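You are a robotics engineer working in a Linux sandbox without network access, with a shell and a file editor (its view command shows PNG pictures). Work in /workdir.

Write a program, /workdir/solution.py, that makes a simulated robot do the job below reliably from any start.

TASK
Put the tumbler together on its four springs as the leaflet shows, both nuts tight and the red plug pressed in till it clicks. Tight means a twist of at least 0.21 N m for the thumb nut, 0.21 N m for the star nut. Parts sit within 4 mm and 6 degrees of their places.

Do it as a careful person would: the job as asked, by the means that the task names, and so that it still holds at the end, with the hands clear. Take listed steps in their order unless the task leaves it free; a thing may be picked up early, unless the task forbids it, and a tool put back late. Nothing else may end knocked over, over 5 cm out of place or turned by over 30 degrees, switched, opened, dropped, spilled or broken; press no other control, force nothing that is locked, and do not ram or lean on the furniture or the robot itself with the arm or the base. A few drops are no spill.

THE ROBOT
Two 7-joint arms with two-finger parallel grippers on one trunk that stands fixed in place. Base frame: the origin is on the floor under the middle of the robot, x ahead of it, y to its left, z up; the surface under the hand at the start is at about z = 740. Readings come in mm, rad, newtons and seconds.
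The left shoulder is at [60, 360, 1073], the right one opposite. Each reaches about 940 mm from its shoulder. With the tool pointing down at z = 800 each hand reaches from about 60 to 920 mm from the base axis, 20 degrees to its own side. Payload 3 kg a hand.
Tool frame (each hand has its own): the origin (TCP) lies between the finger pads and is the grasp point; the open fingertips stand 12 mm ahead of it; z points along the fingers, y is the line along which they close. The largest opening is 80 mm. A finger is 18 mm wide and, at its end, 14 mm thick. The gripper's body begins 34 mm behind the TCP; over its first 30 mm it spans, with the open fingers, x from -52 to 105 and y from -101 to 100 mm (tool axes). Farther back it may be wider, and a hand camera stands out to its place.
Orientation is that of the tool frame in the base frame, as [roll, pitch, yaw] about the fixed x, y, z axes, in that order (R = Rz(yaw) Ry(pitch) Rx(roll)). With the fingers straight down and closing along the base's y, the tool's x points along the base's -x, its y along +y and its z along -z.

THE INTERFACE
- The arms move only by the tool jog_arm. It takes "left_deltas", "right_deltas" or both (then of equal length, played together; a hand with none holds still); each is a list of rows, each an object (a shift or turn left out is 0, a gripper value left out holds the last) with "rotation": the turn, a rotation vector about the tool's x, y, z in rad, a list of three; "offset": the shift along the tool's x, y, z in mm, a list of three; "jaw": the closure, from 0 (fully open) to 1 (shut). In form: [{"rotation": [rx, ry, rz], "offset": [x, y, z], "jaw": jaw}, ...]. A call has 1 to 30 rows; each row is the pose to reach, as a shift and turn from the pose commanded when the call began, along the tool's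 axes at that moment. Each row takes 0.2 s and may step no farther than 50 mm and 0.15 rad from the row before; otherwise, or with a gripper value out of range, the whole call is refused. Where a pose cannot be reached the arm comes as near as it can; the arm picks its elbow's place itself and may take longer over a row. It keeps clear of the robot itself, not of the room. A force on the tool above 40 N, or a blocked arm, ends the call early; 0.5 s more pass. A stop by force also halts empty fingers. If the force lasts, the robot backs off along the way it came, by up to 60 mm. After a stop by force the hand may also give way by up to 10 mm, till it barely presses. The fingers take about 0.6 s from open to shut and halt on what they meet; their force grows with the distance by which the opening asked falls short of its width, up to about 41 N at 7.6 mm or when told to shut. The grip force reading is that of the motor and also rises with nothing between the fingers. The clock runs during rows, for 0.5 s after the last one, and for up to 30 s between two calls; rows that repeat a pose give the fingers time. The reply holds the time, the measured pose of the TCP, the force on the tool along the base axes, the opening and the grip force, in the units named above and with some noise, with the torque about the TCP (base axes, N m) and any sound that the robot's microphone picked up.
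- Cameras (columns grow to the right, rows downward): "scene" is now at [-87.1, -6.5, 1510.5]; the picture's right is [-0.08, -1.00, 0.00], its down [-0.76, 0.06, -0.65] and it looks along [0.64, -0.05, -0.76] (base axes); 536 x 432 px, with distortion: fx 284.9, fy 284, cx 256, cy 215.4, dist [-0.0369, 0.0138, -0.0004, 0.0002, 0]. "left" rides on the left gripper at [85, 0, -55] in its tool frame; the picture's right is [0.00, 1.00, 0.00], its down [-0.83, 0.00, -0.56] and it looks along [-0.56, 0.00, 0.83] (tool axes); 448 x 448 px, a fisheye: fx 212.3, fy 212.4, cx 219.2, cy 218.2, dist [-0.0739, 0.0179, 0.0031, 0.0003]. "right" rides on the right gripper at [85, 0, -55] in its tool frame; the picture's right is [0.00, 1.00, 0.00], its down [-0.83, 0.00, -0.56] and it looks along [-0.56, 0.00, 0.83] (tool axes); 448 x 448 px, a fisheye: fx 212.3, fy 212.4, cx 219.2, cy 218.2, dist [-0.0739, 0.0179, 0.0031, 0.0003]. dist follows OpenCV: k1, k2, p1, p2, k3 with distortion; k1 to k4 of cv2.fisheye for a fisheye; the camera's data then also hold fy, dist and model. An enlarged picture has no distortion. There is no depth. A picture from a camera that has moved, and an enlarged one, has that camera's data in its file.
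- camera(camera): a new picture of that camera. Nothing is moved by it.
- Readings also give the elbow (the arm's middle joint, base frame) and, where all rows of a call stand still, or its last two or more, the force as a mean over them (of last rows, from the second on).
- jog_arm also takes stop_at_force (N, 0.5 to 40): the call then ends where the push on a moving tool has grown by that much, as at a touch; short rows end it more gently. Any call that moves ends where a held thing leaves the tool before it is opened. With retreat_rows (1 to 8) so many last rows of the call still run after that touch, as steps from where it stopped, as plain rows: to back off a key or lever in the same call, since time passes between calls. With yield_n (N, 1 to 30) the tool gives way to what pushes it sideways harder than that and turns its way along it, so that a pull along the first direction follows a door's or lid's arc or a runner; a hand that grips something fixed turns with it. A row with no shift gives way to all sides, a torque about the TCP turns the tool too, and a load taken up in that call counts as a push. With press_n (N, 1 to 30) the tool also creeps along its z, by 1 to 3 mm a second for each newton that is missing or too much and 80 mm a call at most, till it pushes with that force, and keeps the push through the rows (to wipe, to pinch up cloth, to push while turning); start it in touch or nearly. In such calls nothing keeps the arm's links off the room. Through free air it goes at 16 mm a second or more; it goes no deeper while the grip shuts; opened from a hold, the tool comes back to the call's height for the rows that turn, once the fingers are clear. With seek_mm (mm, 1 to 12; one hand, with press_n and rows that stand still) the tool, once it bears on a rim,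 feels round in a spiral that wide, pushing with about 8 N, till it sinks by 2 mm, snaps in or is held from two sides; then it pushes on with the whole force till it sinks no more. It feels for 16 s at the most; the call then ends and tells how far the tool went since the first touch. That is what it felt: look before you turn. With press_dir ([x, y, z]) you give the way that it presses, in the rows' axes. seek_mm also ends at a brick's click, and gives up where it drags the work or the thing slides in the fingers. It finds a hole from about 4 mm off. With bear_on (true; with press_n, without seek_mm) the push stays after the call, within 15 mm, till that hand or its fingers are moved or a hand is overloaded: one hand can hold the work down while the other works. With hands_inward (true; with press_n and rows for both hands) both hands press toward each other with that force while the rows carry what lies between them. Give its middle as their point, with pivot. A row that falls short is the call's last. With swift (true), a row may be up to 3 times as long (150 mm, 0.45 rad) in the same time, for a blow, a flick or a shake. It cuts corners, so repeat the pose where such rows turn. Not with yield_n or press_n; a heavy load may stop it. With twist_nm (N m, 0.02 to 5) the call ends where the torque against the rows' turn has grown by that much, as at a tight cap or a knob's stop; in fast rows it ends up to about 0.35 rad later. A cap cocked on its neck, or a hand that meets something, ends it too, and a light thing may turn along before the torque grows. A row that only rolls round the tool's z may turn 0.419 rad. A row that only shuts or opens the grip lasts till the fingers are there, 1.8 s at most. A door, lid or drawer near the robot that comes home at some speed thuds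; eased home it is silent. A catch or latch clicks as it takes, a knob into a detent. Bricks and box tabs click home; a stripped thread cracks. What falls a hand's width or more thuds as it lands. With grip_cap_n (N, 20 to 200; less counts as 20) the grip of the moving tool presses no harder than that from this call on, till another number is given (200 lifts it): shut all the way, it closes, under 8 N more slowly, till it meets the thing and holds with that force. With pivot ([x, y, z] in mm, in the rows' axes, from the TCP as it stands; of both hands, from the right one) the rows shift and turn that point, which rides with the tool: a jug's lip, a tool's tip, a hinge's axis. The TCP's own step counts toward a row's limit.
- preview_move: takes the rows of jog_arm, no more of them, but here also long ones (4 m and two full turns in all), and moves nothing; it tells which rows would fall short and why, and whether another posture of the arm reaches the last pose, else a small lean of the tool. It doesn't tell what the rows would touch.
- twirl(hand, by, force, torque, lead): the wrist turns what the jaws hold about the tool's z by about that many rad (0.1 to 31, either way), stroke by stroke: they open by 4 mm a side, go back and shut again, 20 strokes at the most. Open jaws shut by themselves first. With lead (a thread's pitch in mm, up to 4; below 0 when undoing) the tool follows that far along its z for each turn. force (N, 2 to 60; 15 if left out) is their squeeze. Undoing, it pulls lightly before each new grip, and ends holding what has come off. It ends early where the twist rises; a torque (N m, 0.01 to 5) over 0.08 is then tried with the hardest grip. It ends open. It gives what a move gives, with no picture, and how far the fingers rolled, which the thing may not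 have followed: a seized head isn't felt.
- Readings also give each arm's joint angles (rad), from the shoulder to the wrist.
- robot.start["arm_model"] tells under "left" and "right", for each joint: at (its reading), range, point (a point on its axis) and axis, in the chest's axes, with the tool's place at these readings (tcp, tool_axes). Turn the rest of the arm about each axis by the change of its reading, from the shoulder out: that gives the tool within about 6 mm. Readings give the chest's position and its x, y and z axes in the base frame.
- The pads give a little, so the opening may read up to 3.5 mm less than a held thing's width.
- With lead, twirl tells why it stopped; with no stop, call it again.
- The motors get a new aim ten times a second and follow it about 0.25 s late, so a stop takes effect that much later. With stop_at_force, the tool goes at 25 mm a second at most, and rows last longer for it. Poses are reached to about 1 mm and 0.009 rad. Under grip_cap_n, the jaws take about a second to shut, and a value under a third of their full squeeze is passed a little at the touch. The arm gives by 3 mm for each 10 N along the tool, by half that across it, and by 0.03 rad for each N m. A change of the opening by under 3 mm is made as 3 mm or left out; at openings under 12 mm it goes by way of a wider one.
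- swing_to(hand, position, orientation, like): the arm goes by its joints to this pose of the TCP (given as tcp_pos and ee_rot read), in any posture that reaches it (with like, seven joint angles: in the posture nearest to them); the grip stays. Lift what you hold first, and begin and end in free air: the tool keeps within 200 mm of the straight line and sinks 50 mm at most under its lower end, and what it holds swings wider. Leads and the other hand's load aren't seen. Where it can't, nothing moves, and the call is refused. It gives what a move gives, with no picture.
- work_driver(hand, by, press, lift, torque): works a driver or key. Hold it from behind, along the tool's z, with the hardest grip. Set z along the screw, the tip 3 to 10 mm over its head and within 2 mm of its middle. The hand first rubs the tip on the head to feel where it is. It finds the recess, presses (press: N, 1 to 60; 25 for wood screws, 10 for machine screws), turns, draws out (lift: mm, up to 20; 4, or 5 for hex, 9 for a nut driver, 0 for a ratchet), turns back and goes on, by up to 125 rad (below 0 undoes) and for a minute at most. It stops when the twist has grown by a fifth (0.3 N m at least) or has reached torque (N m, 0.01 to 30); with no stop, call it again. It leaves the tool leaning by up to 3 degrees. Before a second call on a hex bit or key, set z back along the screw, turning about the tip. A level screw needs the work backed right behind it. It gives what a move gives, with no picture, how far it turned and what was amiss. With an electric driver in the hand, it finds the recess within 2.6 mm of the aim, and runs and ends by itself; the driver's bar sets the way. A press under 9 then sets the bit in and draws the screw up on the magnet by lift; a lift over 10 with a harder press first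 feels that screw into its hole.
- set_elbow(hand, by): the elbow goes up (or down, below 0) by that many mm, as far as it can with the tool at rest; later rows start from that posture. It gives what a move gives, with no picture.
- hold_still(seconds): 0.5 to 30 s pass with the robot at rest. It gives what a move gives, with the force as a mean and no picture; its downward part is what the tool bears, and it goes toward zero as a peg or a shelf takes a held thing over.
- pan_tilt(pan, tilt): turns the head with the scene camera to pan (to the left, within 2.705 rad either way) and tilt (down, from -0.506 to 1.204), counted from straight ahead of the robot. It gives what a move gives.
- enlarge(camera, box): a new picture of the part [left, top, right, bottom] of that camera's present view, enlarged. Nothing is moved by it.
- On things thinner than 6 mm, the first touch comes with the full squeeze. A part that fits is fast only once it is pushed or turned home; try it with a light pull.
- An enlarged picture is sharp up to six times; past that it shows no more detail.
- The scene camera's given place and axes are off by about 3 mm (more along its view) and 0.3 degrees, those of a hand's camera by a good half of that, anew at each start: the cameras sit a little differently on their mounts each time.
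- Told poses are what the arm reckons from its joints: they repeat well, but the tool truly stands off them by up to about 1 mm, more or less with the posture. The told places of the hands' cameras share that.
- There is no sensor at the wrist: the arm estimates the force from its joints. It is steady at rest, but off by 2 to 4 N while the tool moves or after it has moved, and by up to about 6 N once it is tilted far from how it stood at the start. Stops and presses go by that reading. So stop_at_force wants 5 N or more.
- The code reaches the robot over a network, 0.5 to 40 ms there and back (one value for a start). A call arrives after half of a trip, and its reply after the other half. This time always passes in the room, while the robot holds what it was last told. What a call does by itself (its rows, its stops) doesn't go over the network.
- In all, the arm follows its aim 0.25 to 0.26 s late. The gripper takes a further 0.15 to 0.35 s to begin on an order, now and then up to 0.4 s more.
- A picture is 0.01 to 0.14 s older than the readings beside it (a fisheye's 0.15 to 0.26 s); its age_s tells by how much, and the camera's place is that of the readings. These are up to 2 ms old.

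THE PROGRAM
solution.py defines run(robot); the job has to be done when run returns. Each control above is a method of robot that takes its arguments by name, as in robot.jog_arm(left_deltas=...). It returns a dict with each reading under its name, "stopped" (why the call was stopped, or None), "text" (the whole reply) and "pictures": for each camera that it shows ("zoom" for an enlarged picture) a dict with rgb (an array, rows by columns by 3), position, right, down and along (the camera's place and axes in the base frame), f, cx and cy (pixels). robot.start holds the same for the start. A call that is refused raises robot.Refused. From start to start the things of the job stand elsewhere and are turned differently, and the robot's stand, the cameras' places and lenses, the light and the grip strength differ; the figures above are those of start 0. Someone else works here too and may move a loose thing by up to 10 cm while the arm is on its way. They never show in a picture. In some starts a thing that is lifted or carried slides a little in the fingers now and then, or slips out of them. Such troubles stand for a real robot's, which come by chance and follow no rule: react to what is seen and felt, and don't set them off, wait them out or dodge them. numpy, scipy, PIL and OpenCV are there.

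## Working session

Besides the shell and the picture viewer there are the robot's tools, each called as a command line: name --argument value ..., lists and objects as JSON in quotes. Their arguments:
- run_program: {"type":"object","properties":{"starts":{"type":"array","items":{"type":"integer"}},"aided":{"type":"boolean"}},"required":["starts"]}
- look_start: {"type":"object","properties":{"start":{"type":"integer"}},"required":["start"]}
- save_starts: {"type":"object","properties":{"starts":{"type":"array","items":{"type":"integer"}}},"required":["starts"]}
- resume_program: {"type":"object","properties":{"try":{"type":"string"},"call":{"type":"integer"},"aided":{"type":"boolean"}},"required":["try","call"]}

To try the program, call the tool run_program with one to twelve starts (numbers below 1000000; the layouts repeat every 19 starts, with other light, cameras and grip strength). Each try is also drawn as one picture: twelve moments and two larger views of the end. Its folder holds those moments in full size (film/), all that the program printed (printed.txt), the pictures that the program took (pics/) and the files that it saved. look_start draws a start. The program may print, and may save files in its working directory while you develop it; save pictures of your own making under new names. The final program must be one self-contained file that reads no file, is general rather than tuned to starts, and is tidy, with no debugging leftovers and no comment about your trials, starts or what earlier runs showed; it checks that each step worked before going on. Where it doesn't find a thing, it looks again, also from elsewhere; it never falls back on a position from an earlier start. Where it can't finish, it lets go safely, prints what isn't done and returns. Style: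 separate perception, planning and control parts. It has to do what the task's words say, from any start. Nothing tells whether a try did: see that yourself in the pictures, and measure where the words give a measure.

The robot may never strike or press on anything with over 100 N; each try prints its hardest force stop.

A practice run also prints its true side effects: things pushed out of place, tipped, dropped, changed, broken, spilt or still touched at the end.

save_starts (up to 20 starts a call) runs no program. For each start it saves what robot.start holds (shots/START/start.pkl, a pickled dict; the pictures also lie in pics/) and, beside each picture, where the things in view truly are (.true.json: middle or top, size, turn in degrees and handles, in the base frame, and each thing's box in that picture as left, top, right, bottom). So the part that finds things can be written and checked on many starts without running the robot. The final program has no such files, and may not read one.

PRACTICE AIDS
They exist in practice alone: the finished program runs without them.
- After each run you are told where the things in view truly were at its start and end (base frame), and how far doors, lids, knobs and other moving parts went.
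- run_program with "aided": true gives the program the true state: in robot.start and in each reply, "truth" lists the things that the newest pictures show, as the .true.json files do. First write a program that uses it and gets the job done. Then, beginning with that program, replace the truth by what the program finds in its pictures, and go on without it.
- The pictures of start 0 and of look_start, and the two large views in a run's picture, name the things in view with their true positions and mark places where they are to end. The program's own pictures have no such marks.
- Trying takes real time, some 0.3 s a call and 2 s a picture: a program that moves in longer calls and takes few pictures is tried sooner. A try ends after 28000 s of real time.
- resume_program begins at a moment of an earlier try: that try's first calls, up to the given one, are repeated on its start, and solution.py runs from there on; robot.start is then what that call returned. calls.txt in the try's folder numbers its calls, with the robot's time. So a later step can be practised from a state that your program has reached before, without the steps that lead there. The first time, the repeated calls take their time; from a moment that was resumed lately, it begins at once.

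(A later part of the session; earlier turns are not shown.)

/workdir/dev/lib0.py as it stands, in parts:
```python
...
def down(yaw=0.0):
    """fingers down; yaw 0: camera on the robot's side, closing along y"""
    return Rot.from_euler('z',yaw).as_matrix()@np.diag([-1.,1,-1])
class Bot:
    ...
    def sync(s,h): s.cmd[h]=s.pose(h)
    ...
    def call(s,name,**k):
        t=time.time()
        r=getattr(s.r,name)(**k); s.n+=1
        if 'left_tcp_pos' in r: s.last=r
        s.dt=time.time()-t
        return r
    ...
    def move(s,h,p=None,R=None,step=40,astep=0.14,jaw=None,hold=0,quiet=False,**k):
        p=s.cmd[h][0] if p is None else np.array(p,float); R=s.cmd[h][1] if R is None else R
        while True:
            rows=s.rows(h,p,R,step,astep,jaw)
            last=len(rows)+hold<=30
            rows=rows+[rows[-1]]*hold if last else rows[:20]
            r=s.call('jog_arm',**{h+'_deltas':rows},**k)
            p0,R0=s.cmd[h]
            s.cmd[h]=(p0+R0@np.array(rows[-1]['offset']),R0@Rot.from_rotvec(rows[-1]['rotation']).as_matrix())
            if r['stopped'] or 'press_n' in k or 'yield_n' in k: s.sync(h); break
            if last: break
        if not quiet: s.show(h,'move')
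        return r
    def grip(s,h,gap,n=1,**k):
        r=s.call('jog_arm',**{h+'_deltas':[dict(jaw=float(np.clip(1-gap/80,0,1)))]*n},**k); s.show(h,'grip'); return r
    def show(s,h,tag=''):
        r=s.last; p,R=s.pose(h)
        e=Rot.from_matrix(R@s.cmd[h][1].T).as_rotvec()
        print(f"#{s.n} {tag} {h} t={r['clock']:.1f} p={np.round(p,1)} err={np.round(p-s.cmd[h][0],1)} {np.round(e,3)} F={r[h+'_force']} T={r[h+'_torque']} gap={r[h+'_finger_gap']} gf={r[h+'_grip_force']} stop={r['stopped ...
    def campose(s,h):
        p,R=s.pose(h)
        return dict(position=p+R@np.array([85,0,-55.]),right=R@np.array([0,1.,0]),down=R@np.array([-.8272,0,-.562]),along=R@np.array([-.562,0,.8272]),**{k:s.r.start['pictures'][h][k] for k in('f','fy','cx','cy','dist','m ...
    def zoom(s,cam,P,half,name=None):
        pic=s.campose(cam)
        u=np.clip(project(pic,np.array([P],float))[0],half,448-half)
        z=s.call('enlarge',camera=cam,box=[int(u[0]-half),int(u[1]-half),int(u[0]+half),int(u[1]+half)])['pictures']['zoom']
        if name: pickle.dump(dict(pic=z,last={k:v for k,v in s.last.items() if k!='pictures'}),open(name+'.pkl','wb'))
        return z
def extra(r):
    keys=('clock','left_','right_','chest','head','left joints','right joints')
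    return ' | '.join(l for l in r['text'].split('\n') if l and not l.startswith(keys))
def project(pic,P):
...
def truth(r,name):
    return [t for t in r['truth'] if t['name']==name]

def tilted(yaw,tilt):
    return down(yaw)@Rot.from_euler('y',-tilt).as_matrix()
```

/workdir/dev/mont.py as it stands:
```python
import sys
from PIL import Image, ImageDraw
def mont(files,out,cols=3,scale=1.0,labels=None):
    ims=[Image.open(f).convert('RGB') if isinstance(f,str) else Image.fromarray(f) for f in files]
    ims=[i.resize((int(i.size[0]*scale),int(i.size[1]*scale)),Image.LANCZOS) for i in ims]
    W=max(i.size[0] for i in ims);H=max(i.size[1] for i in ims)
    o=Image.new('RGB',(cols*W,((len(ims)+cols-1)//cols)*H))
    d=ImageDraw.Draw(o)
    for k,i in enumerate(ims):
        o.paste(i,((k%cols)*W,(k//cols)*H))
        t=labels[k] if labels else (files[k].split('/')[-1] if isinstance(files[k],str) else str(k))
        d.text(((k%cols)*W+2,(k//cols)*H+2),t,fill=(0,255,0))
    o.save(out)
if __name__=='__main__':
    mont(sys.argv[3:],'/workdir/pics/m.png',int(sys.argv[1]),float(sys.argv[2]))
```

```bash
cd /workdir; cut -c1-400 runs/004_start0/printed.txt | sed 's/ T=\[[^]]*\]//' | head -50; ls runs/004_start0/
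```

```text
[[-1.42727521e-16 -1.00000000e+00  1.70096036e-16]
 [-6.42787610e-01  2.22044605e-16  7.66044443e-01]
 [-7.66044443e-01  0.00000000e+00 -6.42787610e-01]]
#1 move right t=3.1 p=[ 559.4 -143.  1110.2] err=[-0.6  0.2  0.4] [-0.004 -0.003  0.   ] F=[-0.4, -0.8, 0.3] gap=80.0 gf=0.0 stop=None  dt=2.7
#2 move left t=4.5 p=[ 560.3   59.9 1079.8] err=[ 0.3 -0.1 -0.2] [ 0.004 -0.    -0.   ] F=[1.1, 0.8, -0.7] gap=80.0 gf=0.1 stop=None  dt=1.3
#3 move right t=5.5 p=[ 559.8  -73.1 1109.3] err=[-0.2  0.1 -0.5] [0.    0.001 0.   ] F=[0.6, -1.4, 0.1] gap=80.0 gf=0.1 stop=None  dt=1.0
#5 move left t=8.4 p=[ 560.    60.1 1080. ] err=[0.  0.1 0. ] [ 0.002  0.002 -0.007] F=[-0.4, -1.7, 0.2] gap=80.0 gf=0.0 stop=None  dt=2.5
#8 move right t=9.6 p=[ 559.7  -73.1 1010. ] err=[-0.3  0.1  0.2] [ 0.003 -0.001 -0.   ] F=[0.1, -1.0, 1.0] gap=80.0 gf=0.1 stop=None  dt=1.2
#10 move right t=10.9 p=[ 560.  -173.2 1089.7] err=[ 0.   0.  -0.1] [ 0.001  0.001 -0.002] F=[0.8, -1.1, 0.6] gap=80.0 gf=0.0 stop=None  dt=1.2
#11 move left t=13.9 p=[376.8  72.7 950.1] err=[-0.2  0.7  0.1] [ 0.004 -0.005  0.002] F=[0.9, -0.4, 0.4] gap=40.0 gf=0.1 stop=None  dt=3.6
#12 move left t=15.3 p=[377.5  72.5 796.7] err=[ 0.5  0.5 -0.3] [-0.002  0.    -0.002] F=[-0.1, 0.0, -0.4] gap=40.0 gf=0.1 stop=None  dt=1.3
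#13 move left t=16.9 p=[377.1  72.2 772. ] err=[0.1 0.2 0. ] [-0.002  0.    -0.002] F=[0.3, 0.4, 1.2] gap=40.0 gf=0.0 stop=None  dt=1.4
#14 grip left t=18.6 p=[376.6  72.1 771.9] err=[-0.4  0.1 -0.1] [-0.002  0.    -0.002] F=[0.3, -1.1, -0.1] gap=18.2 gf=20.5 stop=None  dt=2.3
#15 move left t=20.2 p=[376.   71.6 949.8] err=[-1.  -0.4 -0.2] [-0.002  0.    -0.002] F=[1.4, -0.2, -0.1] gap=18.2 gf=20.1 stop=None  dt=2.2
#16 move left t=23.2 p=[ 560.3   60.3 1079.6] err=[ 0.3  0.3 -0.4] [-0.002  0.002  0.008] F=[-0.3, 0.8, -0.6] gap=18.2 gf=20.2 stop=None  dt=4.2
#17 move right t=24.3 p=[ 559.9  -73.  1089.1] err=[-0.1  0.2 -0.7] [ 0.     0.001 -0.002] F=[1.4, -1.3, 0.3] gap=80.0 gf=0.1 stop=None  dt=2.8
#19 move right t=25.4 p=[560.2 -72.9 989.7] err=[ 0.2  0.3 -0.1] [ 0.003 -0.001 -0.001] F=[1.1, -1.1, 0.3] gap=80.0 gf=0.0 stop=None  dt=1.7
#21 move right t=26.8 p=[ 560.5 -173.3 1089.4] err=[ 0.5 -0.1 -0.4] [ 0.001  0.001 -0.002] F=[0.7, -1.5, 0.6] gap=80.0 gf=0.0 stop=None  dt=1.7
#22 move left t=29.8 p=[376.6  72.8 949.7] err=[-0.4  0.8 -0.3] [-0.002  0.003 -0.008] F=[0.4, -0.8, -0.2] gap=18.2 gf=20.4 stop=None  dt=5.8
#23 move left t=31.4 p=[376.7  72.2 787.1] err=[-0.3  0.2  0.1] [-0.004  0.004  0.002] F=[-1.1, -0.1, -1.2] gap=18.2 gf=20.0 stop=None  dt=3.6
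#24 move left t=32.5 p=[376.6  72.  772.1] err=[-0.4  0.   0.1] [-0.002  0.004  0.002] F=[0.3, -1.0, -0.8] gap=18.2 gf=20.8 stop=None  dt=1.9
#25 grip left t=33.4 p=[376.7  71.9 772.1] err=[-0.3 -0.1  0.1] [-0.002  0.004  0.002] F=[-0.1, -0.1, 0.1] gap=40.0 gf=0.1 stop=None  dt=1.1
#26 move left t=34.9 p=[375.9  72.2 949.3] err=[-1.1  0.2 -0.7] [-0.004  0.004  0.002] F=[0.4, -0.8, -0.7] gap=40.0 gf=0.1 stop=None  dt=1.6
#27 move right t=35.8 p=[ 559.7 -173.  1029.3] err=[-0.3  0.2 -0.5] [ 0.003 -0.001 -0.001] F=[0.5, -2.0, 0.4] gap=80.0 gf=0.0 stop=None  dt=1.5
#28 move left t=38.2 p=[707.8  69.  950. ] err=[-0.2  0.   0. ] [0.    0.002 0.   ] F=[0.1, -0.2, 1.4] gap=40.0 gf=0.1 stop=None  dt=2.1
#29 move left t=39.1 p=[708.2  68.5 875.4] err=[ 0.2 -0.5  0.4] [ 0.    -0.002 -0.001] F=[-0.4, 0.1, 0.6] gap=40.0 gf=0.1 stop=None  dt=1.1
#30 move left t=40.6 p=[708.2  69.1 849.6] err=[ 0.2  0.1 -0.4] [ 0.    -0.002 -0.001] F=[0.6, -0.3, -0.5] gap=40.0 gf=0.1 stop=None  dt=1.5
#31 grip left t=43.6 p=[708.   69.1 849.5] err=[ 0.   0.1 -0.5] [ 0.    -0.002  0.002] F=[0.5, -0.3, -0.2] gap=5.4 gf=20.8 stop=None  dt=4.1
#32 move left t=44.8 p=[707.4  68.7 949.1] err=[-0.6 -0.3 -0.9] [ 0.    -0.    -0.001] F=[0.2, -0.1, -3.6] gap=5.4 gf=20.7 stop=None  dt=2.1
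#33 move left t=47.7 p=[ 559.8   60.1 1079.6] err=[-0.2  0.1 -0.4] [ 0.     0.004 -0.004] F=[0.8, -1.3, -2.5] gap=5.4 gf=20.8 stop=None  dt=6.0
#34 move right t=48.8 p=[ 559.9  -72.5 1029.3] err=[-0.1  0.7 -0.5] [ 0.     0.001 -0.001] F=[1.3, -1.6, 0.3] gap=80.0 gf=0.2 stop=None  dt=2.7
#36 move right t=49.7 p=[ 560.3  -73.2 1089.5] err=[ 0.3  0.  -0.3] [ 0.     0.001 -0.002] F=[1.1, -1.7, 1.3] gap=80.0 gf=0.0 stop=None  dt=1.7
#38 move right t=51.1 p=[560.5 -73.8 930.3] err=[ 0.5 -0.6  0.5] [ 0.003 -0.001 -0.001] F=[1.3, -0.6, 1.7] gap=80.0 gf=0.0 stop=None  dt=2.4
#40 move right t=52.4 p=[ 559.6 -173.2 1029.5] err=[-0.4  0.  -0.3] [ 0.001  0.001 -0.002] F=[0.5, -0.5, 0.6] gap=80.0 gf=0.1 stop=None  dt=2.3
#41 move left t=55.4 p=[707.8  68.6 949.5] err=[-0.2 -0.4 -0.5] [-0.004 -0.002  0.002] F=[-0.3, -0.6, -2.2] gap=5.4 gf=20.7 stop=None  dt=5.8
#42 move left t=56.5 p=[708.1  68.2 865.3] err=[ 0.1 -0.8  0.3] [-0.003 -0.003 -0.002] F=[0.9, -0.5, -2.0] gap=5.4 gf=21.0 stop=None  dt=2.5
#43 move left t=57.6 p=[708.2  68.8 850.2] err=[ 0.2 -0.2  0.2] [-0.003 -0.002  0.001] F=[0.3, 0.6, -2.1] gap=5.4 gf=20.6 stop=None  dt=1.7
#44 grip left t=58.7 p=[708.2  68.7 850.3] err=[ 0.2 -0.3  0.3] [-0.003 -0.002  0.001] F=[0.3, -1.7, 0.5] gap=40.3 gf=0.1 stop=None  dt=1.1
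#45 move left t=59.8 p=[707.4  69.5 949.8] err=[-0.6  0.5 -0.2] [-0.003 -0.002  0.001] F=[0.3, -0.1, -1.1] gap=40.3 gf=0.1 stop=None  dt=1.1
#46 move right t=60.8 p=[ 559.7 -173.  1089.6] err=[-0.3  0.2 -0.2] [ 0.     0.001 -0.002] F=[1.6, -1.1, 0.2] gap=80.0 gf=0.1 stop=None  dt=1.0
#47 move left t=62.3 p=[554.6 165.2 949.8] err=[-0.4  0.2 -0.2] [-0.004 -0.005  0.001] F=[-0.4, -1.2, -0.2] gap=50.2 gf=0.0 stop=None  dt=1.9
#48 move left t=63.6 p=[554.8 164.9 802.6] err=[-0.2 -0.1 -0.4] [-0.003 -0.002  0.001] F=[-1.4, 0.9, -0.1] gap=50.2 gf=0.0 stop=None  dt=1.2
#49 move left t=65.1 p=[554.8 164.8 778.3] err=[-0.2 -0.2  0.3] [-0.003 -0.002  0.001] F=[-0.8, -1.1, -0.3] gap=50.2 gf=0.0 stop=None  dt=1.3
#50 grip left t=67.0 p=[554.7 165.  778.3] err=[-0.3  0.   0.3] [-0.003 -0.002  0.001] F=[-0.8, -0.9, -1.0] gap=31.7 gf=20.6 stop=None  dt=2.2
#51 move left t=68.7 p=[554.2 165.  949.9] err=[-0.8  0.  -0.1] [-0.002 -0.     0.001] F=[0.6, 0.0, -1.2] gap=31.7 gf=21.0 stop=None  dt=3.1
#52 move left t=71.7 p=[ 559.4   59.9 1080.1] err=[-0.6 -0.1  0.1] [-0.002 -0.002  0.001] F=[0.2, -0.1, -1.7] gap=31.7 gf=21.2 stop=None  dt=4.5
#53 move right t=72.8 p=[ 559.9  -73.7 1089.2] err=[-0.1 -0.5 -0.6] [ 0.     0.001 -0.002] F=[0.9, -0.9, 1.3] gap=80.0 gf=0.1 stop=None  dt=2.0
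#55 move right t=73.9 p=[559.8 -73.3 989.7] err=[-0.2 -0.1 -0.1] [ 0.003 -0.001  0.001] F=[1.0, -1.4, 2.4] gap=80.0 gf=0.1 stop=None  dt=2.0
#57 move right t=75.4 p=[ 559.9 -173.2 1089.6] err=[-0.1  0.  -0.2] [ 0.001 -0.    -0.004] F=[2.0, -0.9, 0.3] gap=80.0 gf=0.1 stop=None  dt=2.2
#58 move left t=78.3 p=[554.4 164.6 949.8] err=[-0.6 -0.4 -0.2] [ 0.002 -0.    -0.004] F=[-0.1, -0.9, -1.7] gap=31.7 gf=20.6 stop=None  dt=4.9
base_side.pkl
base_top.pkl
bowl_side.pkl
bowl_top.pkl
bowl_under.pkl
calls.txt
film
film.png
hand_x.pkl
hand_y.pkl
hand_y2.pkl
hand_y3.pkl
lid_side.pkl
lid_under.pkl
nut_side.pkl
nut_under.pkl
pics
plate_side.pkl
plate_under.pkl
plug_side.pkl
plug_under.pkl
printed.txt
rod_side.pkl
solution.py
spring_side.pkl
spring_under.pkl
thumb_side.pkl
thumb_under.pkl
washer_side.pkl
washer_under.pkl
```

```bash
cd /workdir; cut -c1-400 runs/004_start0/printed.txt | sed 's/ T=\[[^]]*\]//' | grep -n -i -E "^#(6[0-9]|7[0-9]|8[0-2]) " | cut -c1-330; python3 - <<'EOF'
import pickle,sys
sys.path.insert(0,'dev')
from mont import mont
n='hand_x hand_y hand_y2 hand_y3 spring_side spring_under plate_side plate_under rod_side bowl_side bowl_under lid_side'.split()
mont([pickle.load(open(f'runs/004_start0/{k}.pkl','rb'))['pic']['rgb'][::-1,::-1].copy() for k in n],'pics/m.png',4,1,n)
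EOF
```

```text
52:#60 move left t=81.0 p=[554.9 164.8 778.1] err=[-0.1 -0.2  0.1] [-0.001 -0.     0.002] F=[0.7, -0.5, -1.4] gap=31.7 gf=21.2 stop=None  dt=2.0
53:#61 grip left t=82.0 p=[554.8 164.9 778.2] err=[-0.2 -0.1  0.2] [0.002 0.    0.004] F=[1.2, -0.5, -0.2] gap=49.6 gf=0.0 stop=None  dt=1.1
54:#62 move left t=83.5 p=[554.1 165.1 949.3] err=[-0.9  0.1 -0.7] [-0.001 -0.002  0.004] F=[0.2, 0.5, -0.6] gap=49.6 gf=0.0 stop=None  dt=1.5
55:#63 move right t=84.2 p=[ 559.9 -173.5 1094.6] err=[-0.1 -0.3 -0.2] [ 0.002  0.    -0.001] F=[1.6, -0.8, 0.3] gap=80.0 gf=0.1 stop=None  dt=1.6
56:#64 move left t=86.3 p=[ 557.5 -126.   949.4] err=[-1.5 91.  -0.6] [0.004 0.002 0.004] F=[0.3, 0.4, 0.4] gap=49.6 gf=0.0 stop=None left hand out of reach, approached as far as the arm can: row 8 (row 8: the arm would meet the other arm; short by 14.0 mm and 0.0 rad) dt=2.6
57:#65 move left t=87.8 p=[ 557.3 -126.6  789.6] err=[-1.7 90.4  0.6] [-0.001 -0.     0.002] F=[0.6, -0.3, -0.8] gap=49.6 gf=0.0 stop=None  dt=1.4
58:#66 move left t=89.0 p=[ 557.6 -127.   785. ] err=[0. 0. 0.] [0. 0. 0.] F=[1.7, -2.8, -0.4] gap=49.3 gf=0.1 stop=stopped in row 2 (left hand): the force on the tool changed by as much as was asked; the commanded pose now lies on the row's line, as far along as the tool got stopped in row 2 (left hand): the force on the tool c
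59:#67 grip left t=91.7 p=[ 557.5 -126.1  785. ] err=[-0.1  0.9  0. ] [ 0.002  0.002 -0.   ] F=[1.4, 0.1, -1.2] gap=0.0 gf=14.5 stop=None  dt=3.1
60:#68 move left t=92.6 p=[ 557.7 -146.5  821.2] err=[  -1.3   70.5 -128.8] [-0.002 -0.002 -0.002] F=[0.8, -1.3, 0.4] gap=0.0 gf=14.7 stop=None left hand out of reach, approached as far as the arm can: row 2 (row 2: the arm would meet the other arm; short by 34.0 mm and 0.0 rad) dt=1.1
61:#69 move left t=95.5 p=[558.9 131.5 950.9] err=[  -1.1   71.5 -129.1] [-0.004  0.004 -0.005] F=[0.3, -0.7, -0.4] gap=0.0 gf=14.5 stop=None  dt=2.7
62:#70 move right t=96.6 p=[ 560.4  -73.  1094.6] err=[ 0.4  0.2 -0.2] [ 0.     0.001 -0.001] F=[1.2, -2.5, 0.4] gap=80.0 gf=0.0 stop=None  dt=1.9
63:#72 move right t=97.8 p=[560.  -72.9 994.7] err=[ 0.   0.3 -0.1] [ 0.003 -0.001 -0.001] F=[0.9, -1.6, 1.6] gap=80.0 gf=0.0 stop=None  dt=1.1
64:#74 move right t=99.1 p=[ 559.4 -173.  1094.6] err=[-0.6  0.2 -0.2] [ 0.002 -0.    -0.004] F=[0.6, -0.9, 0.7] gap=80.0 gf=0.2 stop=None  dt=1.3
65:#75 move left t=102.0 p=[ 558.1 -145.5  821. ] err=[  -0.9   71.5 -129. ] [ 0.004 -0.002  0.002] F=[-0.5, 0.2, 0.1] gap=0.0 gf=14.4 stop=None  dt=2.8
66:#76 move left t=103.1 p=[ 558.9 -146.5  777.7] err=[0. 0. 0.] [0. 0. 0.] F=[0.5, -0.4, 0.5] gap=0.0 gf=14.0 stop=stopped in row 3 (left hand): the force on the tool passed its limit at 40 N (the readings are from after the stop); the commanded pose is now the measured one stops so far: 1, the hardest at 40 N | stopped in row 
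67:#77 move left t=106.5 p=[ 558.8 -216.7  764.2] err=[-0.2  0.3  0.2] [-0.005  0.002 -0.002] F=[0.4, 0.4, -0.7] gap=0.0 gf=0.0 stop=None stops so far: 1, the hardest at 40 N dt=3.6
68:#78 grip left t=107.7 p=[ 558.8 -216.7  764.4] err=[-0.2  0.3  0.4] [-0.005  0.002 -0.002] F=[0.4, 0.2, -0.9] gap=49.9 gf=0.0 stop=None stops so far: 1, the hardest at 40 N dt=1.2
69:#79 move left t=108.6 p=[ 559.1 -216.9  808.2] err=[ 1.000e-01  1.000e-01 -1.418e+02] [-0.007  0.002 -0.002] F=[0.7, -1.0, -0.7] gap=49.9 gf=0.0 stop=None left hand out of reach, approached as far as the arm can: row 2 (row 2: the arm would meet the other arm; short by 31.0 mm and 0.0 rad) | stops so far: 1, the hardest at 40
70:#80 move right t=109.3 p=[ 559.7 -173.4 1099. ] err=[-0.3 -0.2 -0.8] [ 0.001 -0.    -0.002] F=[0.8, -2.8, 0.1] gap=80.0 gf=0.0 stop=None stops so far: 1, the hardest at 40 N dt=0.6
71:#81 move left t=110.0 p=[ 572.7 -202.5  807.5] err=[ -91.3  -96.5 -142.5] [ 0.002 -0.002  0.002] F=[0.7, -1.5, -1.4] gap=49.9 gf=0.1 stop=None left hand out of reach, approached as far as the arm can: row 1 (row 1: the arm would meet the other arm; short by 18.0 mm and 0.0 rad) | stops so far: 1, the hardest at 40 N dt=0.9
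72:#82 move left t=111.2 p=[ 579.5 -210.5  760.1] err=[0. 0. 0.] [0. 0. 0.] F=[-0.9, 0.0, 3.7] gap=49.6 gf=0.0 stop=stopped in row 4 (left hand): the force on the tool passed its limit at 41 N (the readings are from after the stop); the commanded pose is now the measured one stops so far: 2, the hardest at 41 N | stopped in row 
```

View /workdir/pics/m.png

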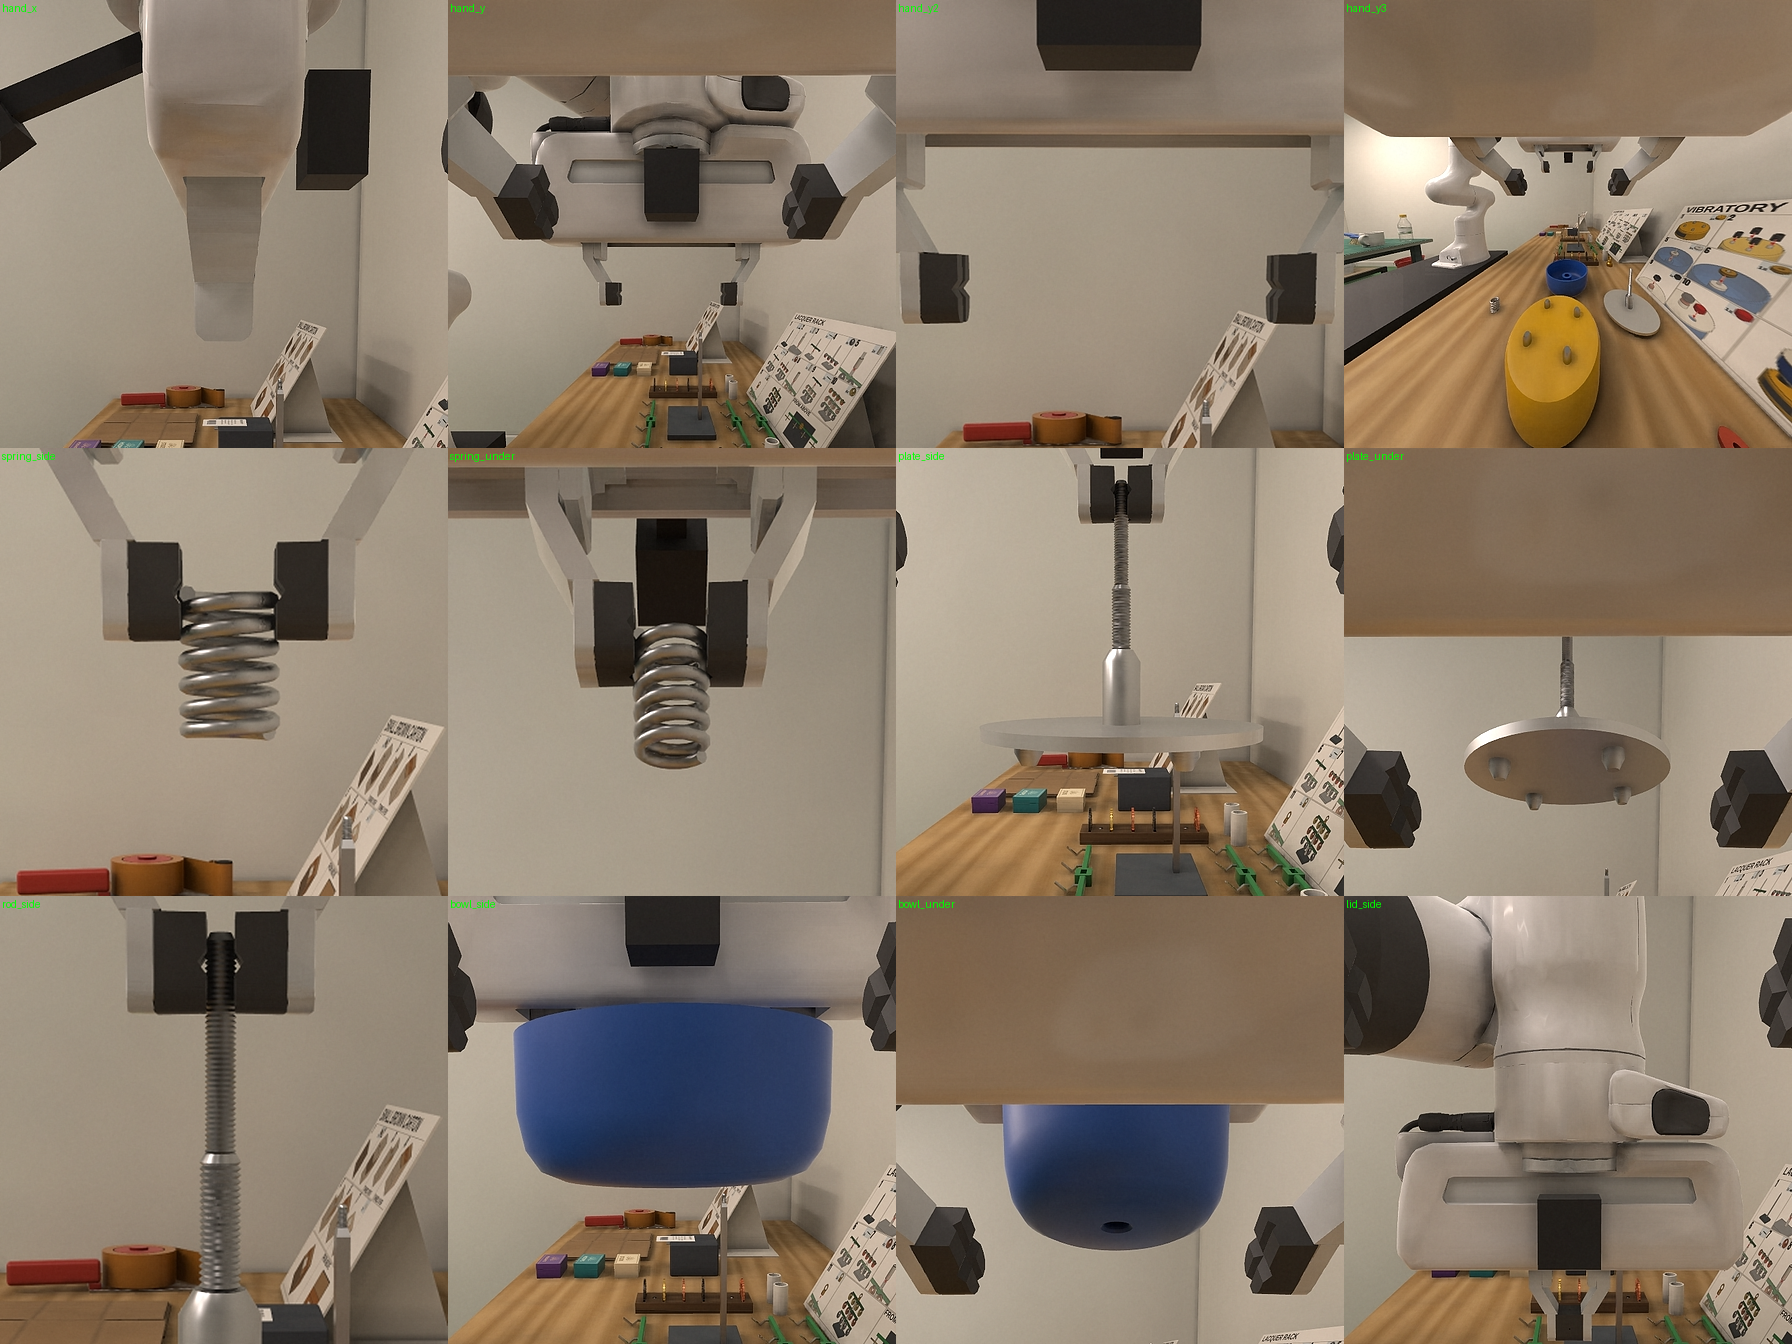

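```bash
cd /workdir; cat > dev/rect.py <<'EOF'
import pickle,sys,numpy as np,cv2
sys.path.insert(0,'/workdir/dev')
from lib0 import project
from mont import mont
def rect(pic,O,ex,ey,xr,yr,s=8,grid=10):
    xs=np.arange(xr[0],xr[1],1/s); ys=np.arange(yr[1],yr[0],-1/s)
    X,Y=np.meshgrid(xs,ys)
    P=np.array(O,float)+X[...,None]*np.array(ex,float)+Y[...,None]*np.array(ey,float)
    u=project(pic,P).astype(np.float32)
    im=cv2.remap(np.ascontiguousarray(pic['rgb']),u[...,0],u[...,1],cv2.INTER_CUBIC)
    if grid:
        ov=im.copy()
        for x in range(int(np.ceil(xr[0]/grid))*grid,int(xr[1]),grid):
            c=int(round((x-xr[0])*s)); cv2.line(ov,(c,0),(c,im.shape[0]),(0,255,0),1); cv2.putText(im,str(x),(c+2,im.shape[0]-4),0,0.4,(255,255,0))
        for y in range(int(np.ceil(yr[0]/grid))*grid,int(yr[1]),grid):
            c=int(round((yr[1]-y)*s)); cv2.line(ov,(0,c),(im.shape[1],c),(0,255,0),1); cv2.putText(im,str(y),(2,c-2),0,0.4,(255,255,0))
        im=cv2.addWeighted(im,.7,ov,.3,0)
    return im
EOF
python3 - <<'EOF'
import sys; sys.path.insert(0,'/workdir/dev')
from rect import *
def L(n,xr,yr,s):
    d=pickle.load(open(f'runs/004_start0/{n}.pkl','rb'))
    return rect(d['pic'],d['last']['left_tcp_pos'],[1,0,0],[0,0,1],xr,yr,s)
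ims=[L('plate_side',(-62,62),(-120,15),6.5),L('rod_side',(-25,25),(-75,15),10)]
cv2.imwrite('pics/m.png',np.hstack([cv2.copyMakeBorder(i,0,900-i.shape[0],0,0,0) for i in ims+[np.vstack([L('hand_y2',(-60,60),(-15,45),5),L('hand_x',(-60,60),(-15,100),5)])]])[...,::-1])
EOF
```

```text
(no output)
```

View /workdir/pics/m.png

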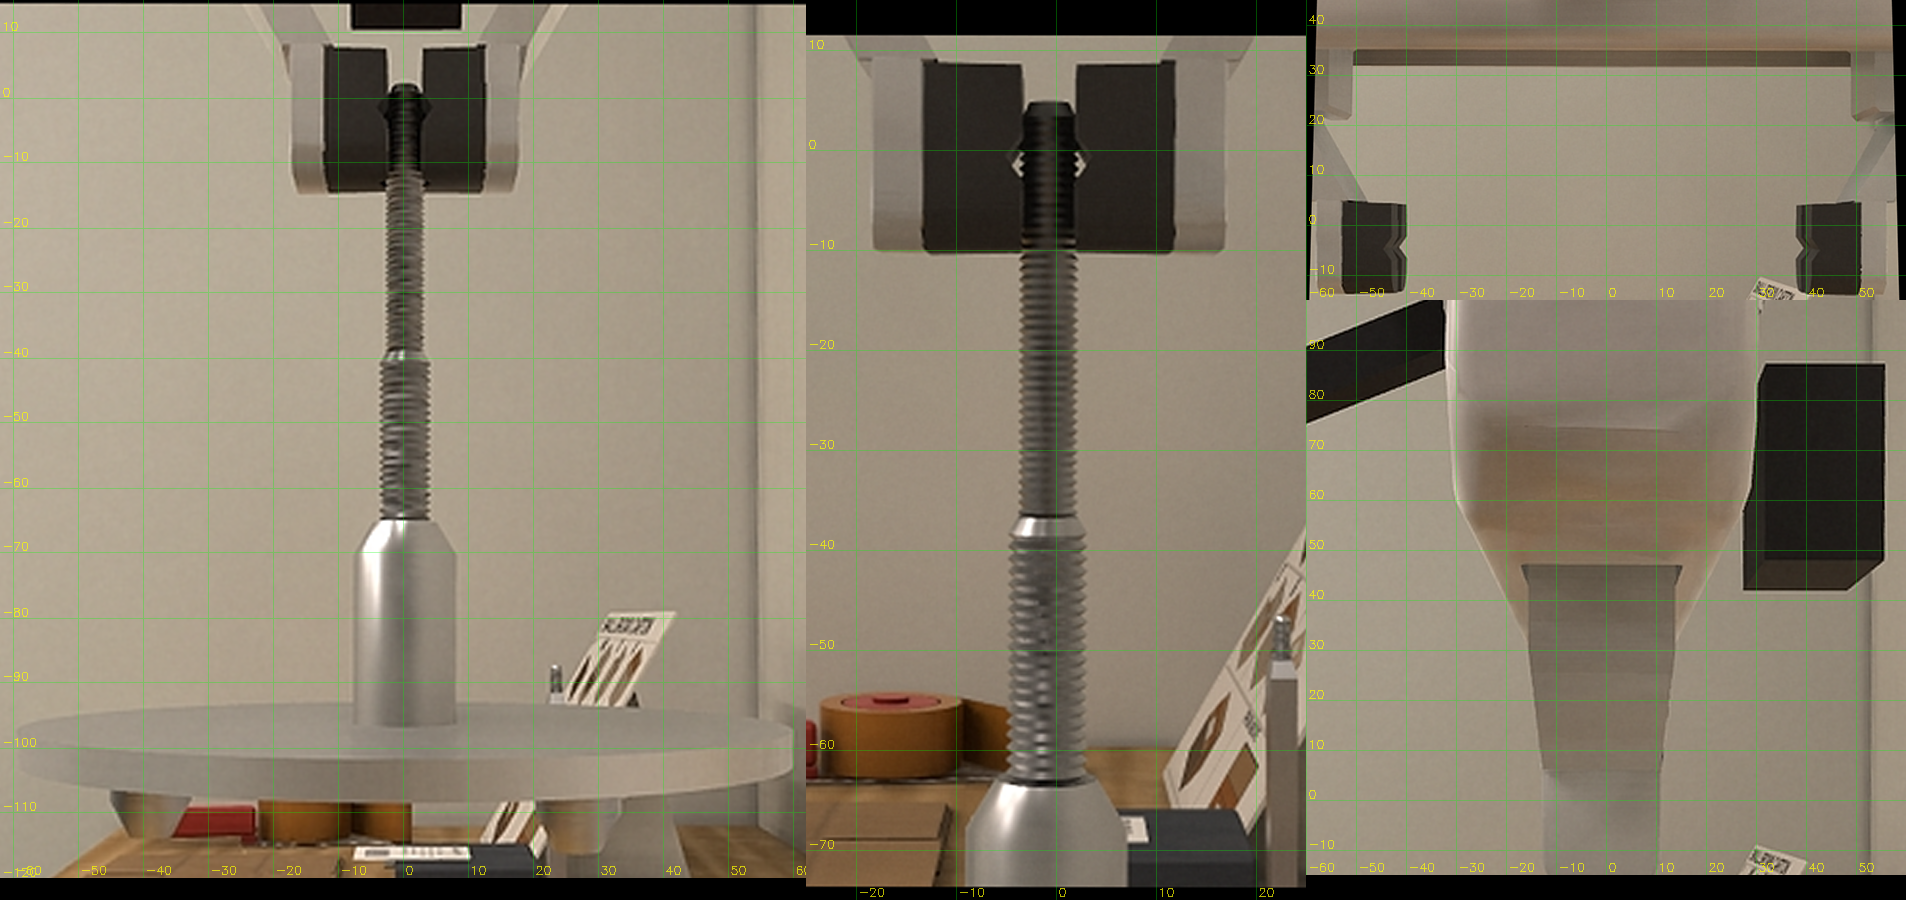

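```bash
cd /workdir; python3 - <<'EOF'
s=open('dev/lib0.py').read()
s=s.replace("""            if r['stopped'] or 'press_n' in k""","""            if 'out of reach' in r['text']:
                s.show(h,'SHORT'); s.sync(h)
                if not s.lenient: raise RuntimeError('short')
                break
            if r['stopped'] or 'press_n' in k""").replace("        s.n=0\n","        s.n=0; s.lenient=False\n")
s=s.replace("""        pic=s.campose(cam)
""","""        s.call('hold_still',seconds=0.5)
        pic=s.campose(cam)
""")
s=s.replace("'right joints')","'right joints','stops so far')").replace("stop={r['stopped']} {extra(r)}","{extra(r)}")
open('dev/lib0.py','w').write(s)
EOF
cat > dev/e3.py <<'EOF'
def run(robot):
    b=Bot(robot)
    T=lambda n,i=0:np.array(truth(robot.start,n)[i]['centre'])
    b.move('left',[500,165,900],down(0),jaw=0)
    b.zoom('left',T('tumbler bowl'),100,'bowl_top')
    b.move('left',[540,-16,900],down(0))
    b.zoom('left',T('tumbler base')+[0,0,25],100,'base_top')
    b.move('left',[400,-16,900],down(0))
    b.move('left',[400,-16,800],down(0))
    b.zoom('left',T('tumbler base')+[0,0,25],70,'base_side')
    b.move('left',[400,-16,950],down(0))
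    b.move('left',[560,300,1050],down(0))
    S=np.array([560,-100,1050.])
    R=tilted(-np.pi/2,np.radians(50))
    def cam(dz,dist=200):
        b.move('left',S+[0,dist,dz]-R@np.array([85,0,-55.]),R)
    for n,z,gap,half,dz in (('tumbler lid',763,50,85,-10),('clamp washer',754,50,38,-15),('thumb nut',758,50,38,-15),('star nut',763,50,38,-15),('filler plug',761,50,38,-15),('rubber washer',754,50,38,-15)):
        P=T(n); nm=n.replace(' ','_')
        cam(dz,400)
        b.move('right',[P[0],P[1],950],down(0),jaw=1-gap/80)
        b.move('right',[P[0],P[1],z+20])
        b.move('right',[P[0],P[1],z],step=10,stop_at_force=8)
        b.grip('right',0,grip_cap_n=20)
        b.move('right',[P[0],P[1],950])
        b.move('right',S,down(np.pi/2))
        cam(dz)
        b.zoom('left',S+[0,0,dz],half,nm+'_side')
        cam(dz-70)
        b.zoom('left',S+[0,0,dz],half,nm+'_under')
        cam(dz,400)
        b.move('right',[P[0],P[1],950],down(0))
        b.move('right',[P[0],P[1],z+15])
        b.move('right',[P[0],P[1],z],step=10,stop_at_force=8)
        b.grip('right',gap)
        b.move('right',[P[0],P[1],950])
EOF
cat dev/lib0.py dev/e3.py > solution.py
```

```text
(no output)
```

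run_program --starts '[0]' --aided true

```text
start 0: the program ran to its end; ended at 179 s after 126 calls; force stops 1, the hardest at 40 N; side effects: none; picture: runs/005_start0/film.png
truly, at the start (base frame, mm): tumbler base middle [539.0, -16.0, 776.0], turned -107.0 degrees; coil spring middle [377.0, 72.0, 755.0], turned 113.0 degrees; coil spring middle [346.0, -108.0, 755.0], turned 156.0 degrees; coil spring middle [669.0, -228.0, 755.0], turned 125.0 degrees; coil spring middle [641.0, -326.0, 755.0], turned -132.0 degrees; shaker plate middle [708.0, 69.0, 796.0], turned -100.0 degrees; tumbler bowl middle [555.0, 165.0, 770.0], turned -90.0 degrees; clamp washer middle [664.0, -106.0, 744.0], turned -64.0 degrees; tumbler lid middle [559.0, -217.0, 751.0], turned 179.0 degrees; rubber washer middle [730.0, -86.0, 744.0], turned -168.0 degrees; thumb nut middle [671.0, -166.0, 747.0], turned 42.0 degrees; star nut middle [768.0, -335.0, 749.0], turned -111.0 degrees; filler plug middle [405.0, -178.0, 749.0], turned 134.0 degrees; gold fan pendant middle [577.0, 325.0, 770.0], turned -90.0 degrees; black fan pendant middle [541.0, 325.0, 770.0], turned -90.0 degrees; copper fan pendant middle [613.0, 325.0, 770.0], turned -90.0 degrees
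truly, at the end (base frame, mm): tumbler base middle [539.0, -16.0, 776.0], turned -107.0 degrees; coil spring middle [377.0, 72.0, 755.0], turned 113.0 degrees; coil spring middle [346.0, -108.0, 755.0], turned 156.0 degrees; coil spring middle [669.0, -228.0, 755.0], turned 125.0 degrees; coil spring middle [641.0, -326.0, 755.0], turned -132.0 degrees; shaker plate middle [708.0, 69.0, 796.0], turned -100.0 degrees; tumbler bowl middle [555.0, 165.0, 770.0], turned -90.0 degrees; clamp washer middle [664.0, -107.0, 744.0], turned -68.0 degrees; tumbler lid middle [559.0, -218.0, 751.0], turned 180.0 degrees; rubber washer middle [731.0, -86.0, 744.0], turned -159.0 degrees; thumb nut middle [721.0, -182.0, 747.0], turned 46.0 degrees; star nut middle [769.0, -335.0, 749.0], turned -111.0 degrees; filler plug middle [405.0, -177.0, 749.0], turned 134.0 degrees; leaflet middle [894.0, -25.0, 873.0], turned -90.0 degrees; gold fan pendant middle [577.0, 325.0, 770.0], turned -90.0 degrees; black fan pendant middle [541.0, 325.0, 770.0], turned -90.0 degrees
3
#107 move right t=151.4 p=[ 404.7 -176.2  949.7] err=[-0.3  1.8 -0.3] [ 0.    -0.    -0.004] F=[-0.2, -0.1, -1.3] T=[-0.13, -0.11, -0.01] gap=49.6 gf=0.0  dt=1.7
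#108 move left t=152.2 p=[ 559.3  203.  1065. ] err=[-0.7 -0.2  0.2] [-0.    -0.     0.002] F=[-1.1, -1.8, 0.0] T=[0.19, -0.13, 0.04] gap=80.0 gf=0.0  dt=0.8
#109 move right t=154.5 p=[729.6 -85.5 949.8] err=[-0.4  0.5 -0.2] [-0.002  0.004 -0.004] F=[0.1, -0.9, 0.5] T=[-0.01, -0.08, -0.02] gap=49.6 gf=0.2  dt=2.0
#110 move right t=156.2 p=[730.4 -86.  773.5] err=[ 0.4  0.  -0.5] [ 0.001 -0.    -0.004] F=[-0.1, -1.0, 0.1] T=[0.07, -0.01, -0.05] gap=49.6 gf=0.1  dt=2.8
#111 move right t=157.5 p=[730.1 -85.7 754. ] err=[0.1 0.3 0. ] [ 0.001 -0.    -0.004] F=[0.5, -1.2, 1.5] T=[0.05, 0.08, 0.21] gap=49.6 gf=0.0  dt=1.6
#112 grip right t=159.6 p=[730.2 -85.8 754.5] err=[0.2 0.2 0.5] [ 0.001 -0.    -0.004] F=[1.1, -1.2, 1.8] T=[0.07, 0.06, 0.18] gap=20.2 gf=19.1  dt=2.7
#113 move right t=161.1 p=[729.6 -86.2 950.2] err=[-0.4 -0.2  0.2] [-0.002  0.    -0.004] F=[0.8, -2.7, -0.8] T=[0.24, -0.03, -0.09] gap=20.2 gf=18.2  dt=3.4
#114 move right t=164.0 p=[ 560.   -99.9 1049.9] err=[ 0.   0.1 -0.1] [ 0.004  0.002 -0.007] F=[-0.4, -0.3, -0.8] T=[0.03, -0.06, -0.07] gap=19.8 gf=18.2  dt=6.1
#115 move left t=165.6 p=[ 559.7    3.2 1065. ] err=[-0.3 -0.   0.2] [0.004 0.002 0.   ] F=[-1.0, 0.7, 0.8] T=[0.12, -0.03, -0.02] gap=80.0 gf=0.1  dt=3.9
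#118 move left t=167.5 p=[559.6   3.1 995.1] err=[-0.4 -0.1  0.3] [-0.001 -0.     0.001] F=[-1.5, 0.9, 0.2] T=[0.08, -0.1, -0.01] gap=80.0 gf=0.1  dt=1.7
#121 move left t=170.3 p=[ 559.2  203.2 1065.2] err=[-0.8 -0.   0.4] [0.001 0.    0.001] F=[-1.8, -0.6, -0.3] T=[0.13, -0.28, 0.0] gap=80.0 gf=0.0  dt=4.1
#122 move right t=173.2 p=[730.3 -85.6 949.9] err=[ 0.3  0.4 -0.1] [ 0.002 -0.004 -0.006] F=[0.4, 0.3, 1.0] T=[-0.25, -0.08, -0.08] gap=19.8 gf=18.3  dt=7.6
#123 move right t=174.9 p=[730.4 -85.6 768.5] err=[ 0.4  0.4 -0.5] [ 0.002 -0.004 -0.002] F=[-0.3, -0.4, 0.7] T=[0.07, -0.08, -0.04] gap=19.8 gf=18.0  dt=5.1
#124 move right t=176.0 p=[730.7 -85.4 754.2] err=[0.7 0.6 0.2] [ 0.002 -0.004 -0.002] F=[0.1, -1.3, 2.5] T=[0.09, 0.03, -0.18] gap=19.8 gf=18.4  dt=2.6
#125 grip right t=177.3 p=[730.6 -85.4 754.1] err=[0.6 0.6 0.1] [ 0.002 -0.004 -0.002] F=[0.4, -1.0, 1.1] T=[0.09, -0.01, -0.15] gap=49.9 gf=0.0  dt=2.1
#126 move right t=178.9 p=[730.  -86.3 950.5] err=[ 0.  -0.3  0.5] [ 0.002 -0.004 -0.002] F=[1.2, -0.6, -0.5] T=[0.02, 0.13, -0.04] gap=49.9 gf=0.1  dt=1.8
```

```bash
cd /workdir; sed 's/ T=\[[^]]*\]//' runs/005_start0/printed.txt | grep -E "grip|stopped" | cut -c1-300; python3 - <<'EOF'
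import sys; sys.path.insert(0,'/workdir/dev')
from rect import *
def L(n,xr,yr,s):
    d=pickle.load(open(f'runs/005_start0/{n}.pkl','rb'))
    return rect(d['pic'],d['last']['right_tcp_pos'],[1,0,0],[0,0,1],xr,yr,s,5)
ims=[];lab=[]
for n in 'clamp_washer thumb_nut star_nut filler_plug rubber_washer'.split():
    for k in('side','under'):
        ims.append(L(n+'_'+k,(-22,22),(-30,5),10)); lab.append(n+k)
ims.append(L('tumbler_lid_side',(-75,75),(-60,30),2.9)); lab.append('lid')
ims.append(L('tumbler_lid_under',(-75,75),(-60,30),2.9)); lab.append('lid')
for k in 'bowl_top base_top base_side'.split():
    ims.append(pickle.load(open(f'runs/005_start0/{k}.pkl','rb'))['pic']['rgb'][::-1,::-1][50:400].copy());lab.append(k)
mont(ims,'pics/m.png',4,1,lab)
EOF
```

```text
#17 grip right t=21.5 p=[ 559.1 -217.4  762.2] err=[ 0.1 -0.4 -0.8] [0. 0. 0.] F=[0.7, -0.6, 1.0] gap=25.3 gf=20.4  dt=2.4
#30 grip right t=39.0 p=[ 559.2 -217.3  762.7] err=[ 0.2 -0.3 -0.3] [-0.002 -0.     0.004] F=[0.0, -1.3, 0.3] gap=50.2 gf=0.1  dt=2.0
#36 grip right t=48.9 p=[ 663.9 -105.9  754.5] err=[-0.1  0.1  0.5] [-0.002  0.002  0.004] F=[0.5, 0.3, 0.9] gap=28.8 gf=20.0  dt=1.8
#49 grip right t=66.3 p=[ 663.7 -106.3  754.2] err=[-0.3 -0.3  0.2] [ 0.001 -0.    -0.004] F=[0.4, -0.2, 0.3] gap=49.9 gf=0.0  dt=1.1
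#55 grip right t=74.8 p=[ 670.7 -166.3  758. ] err=[-0.3 -0.3  0. ] [-0.002  0.002 -0.004] F=[-0.3, 0.1, -1.0] gap=0.0 gf=26.2  dt=2.0
#68 grip right t=92.3 p=[ 670.6 -165.9  758.3] err=[-0.4  0.1  0.3] [-0.001 -0.     0.004] F=[-0.4, 0.1, 0.6] gap=50.6 gf=0.0  dt=0.9
#72 move right t=97.7 p=[ 767.6 -335.7  808.5] err=[0. 0. 0.] [0. 0. 0.] F=[-3.2, -1.3, -3.5] gap=50.6 gf=0.0 stopped in row 5 (right hand): the force on the tool passed its limit at 40 N (the readings are from after the stop); the commanded pose is now the measured one dt=1.5
#73 move right t=100.3 p=[ 769.3 -334.5  775.7] err=[0. 0. 0.] [0. 0. 0.] F=[-0.4, -0.4, 0.9] gap=50.6 gf=0.0 stopped in row 5 (right hand): the force on the tool changed by as much as was asked; the commanded pose now lies on the row's line, as far along as the tool got dt=2.8
#74 grip right t=103.2 p=[ 769.  -334.4  776. ] err=[-0.3  0.1  0.3] [0. 0. 0.] F=[0.5, -0.1, 1.1] gap=0.0 gf=17.8  dt=3.3
#86 move right t=121.4 p=[ 768.  -334.8  771.7] err=[0. 0. 0.] [0. 0. 0.] F=[0.9, -0.5, 0.0] gap=0.0 gf=17.4 stopped in row 2 (right hand): the force on the tool changed by as much as was asked; the commanded pose now lies on the row's line, as far along as the tool got dt=2.2
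#87 grip right t=122.7 p=[ 767.8 -334.6  771.5] err=[-0.2  0.2 -0.2] [ 0.002  0.    -0.001] F=[0.4, -2.1, -0.1] gap=49.9 gf=0.0  dt=1.3
#93 grip right t=132.4 p=[ 405.  -176.8  760.4] err=[ 0.   1.2 -0.6] [-0.002 -0.     0.001] F=[0.1, -0.4, 1.2] gap=23.4 gf=20.1  dt=1.7
#106 grip right t=149.9 p=[ 405.2 -176.8  760.3] err=[ 0.2  1.2 -0.7] [-0.002  0.002 -0.002] F=[0.6, -0.3, 0.6] gap=49.6 gf=0.2  dt=1.3
#112 grip right t=159.6 p=[730.2 -85.8 754.5] err=[0.2 0.2 0.5] [ 0.001 -0.    -0.004] F=[1.1, -1.2, 1.8] gap=20.2 gf=19.1  dt=2.7
#125 grip right t=177.3 p=[730.6 -85.4 754.1] err=[0.6 0.6 0.1] [ 0.002 -0.004 -0.002] F=[0.4, -1.0, 1.1] gap=49.9 gf=0.0  dt=2.1
```

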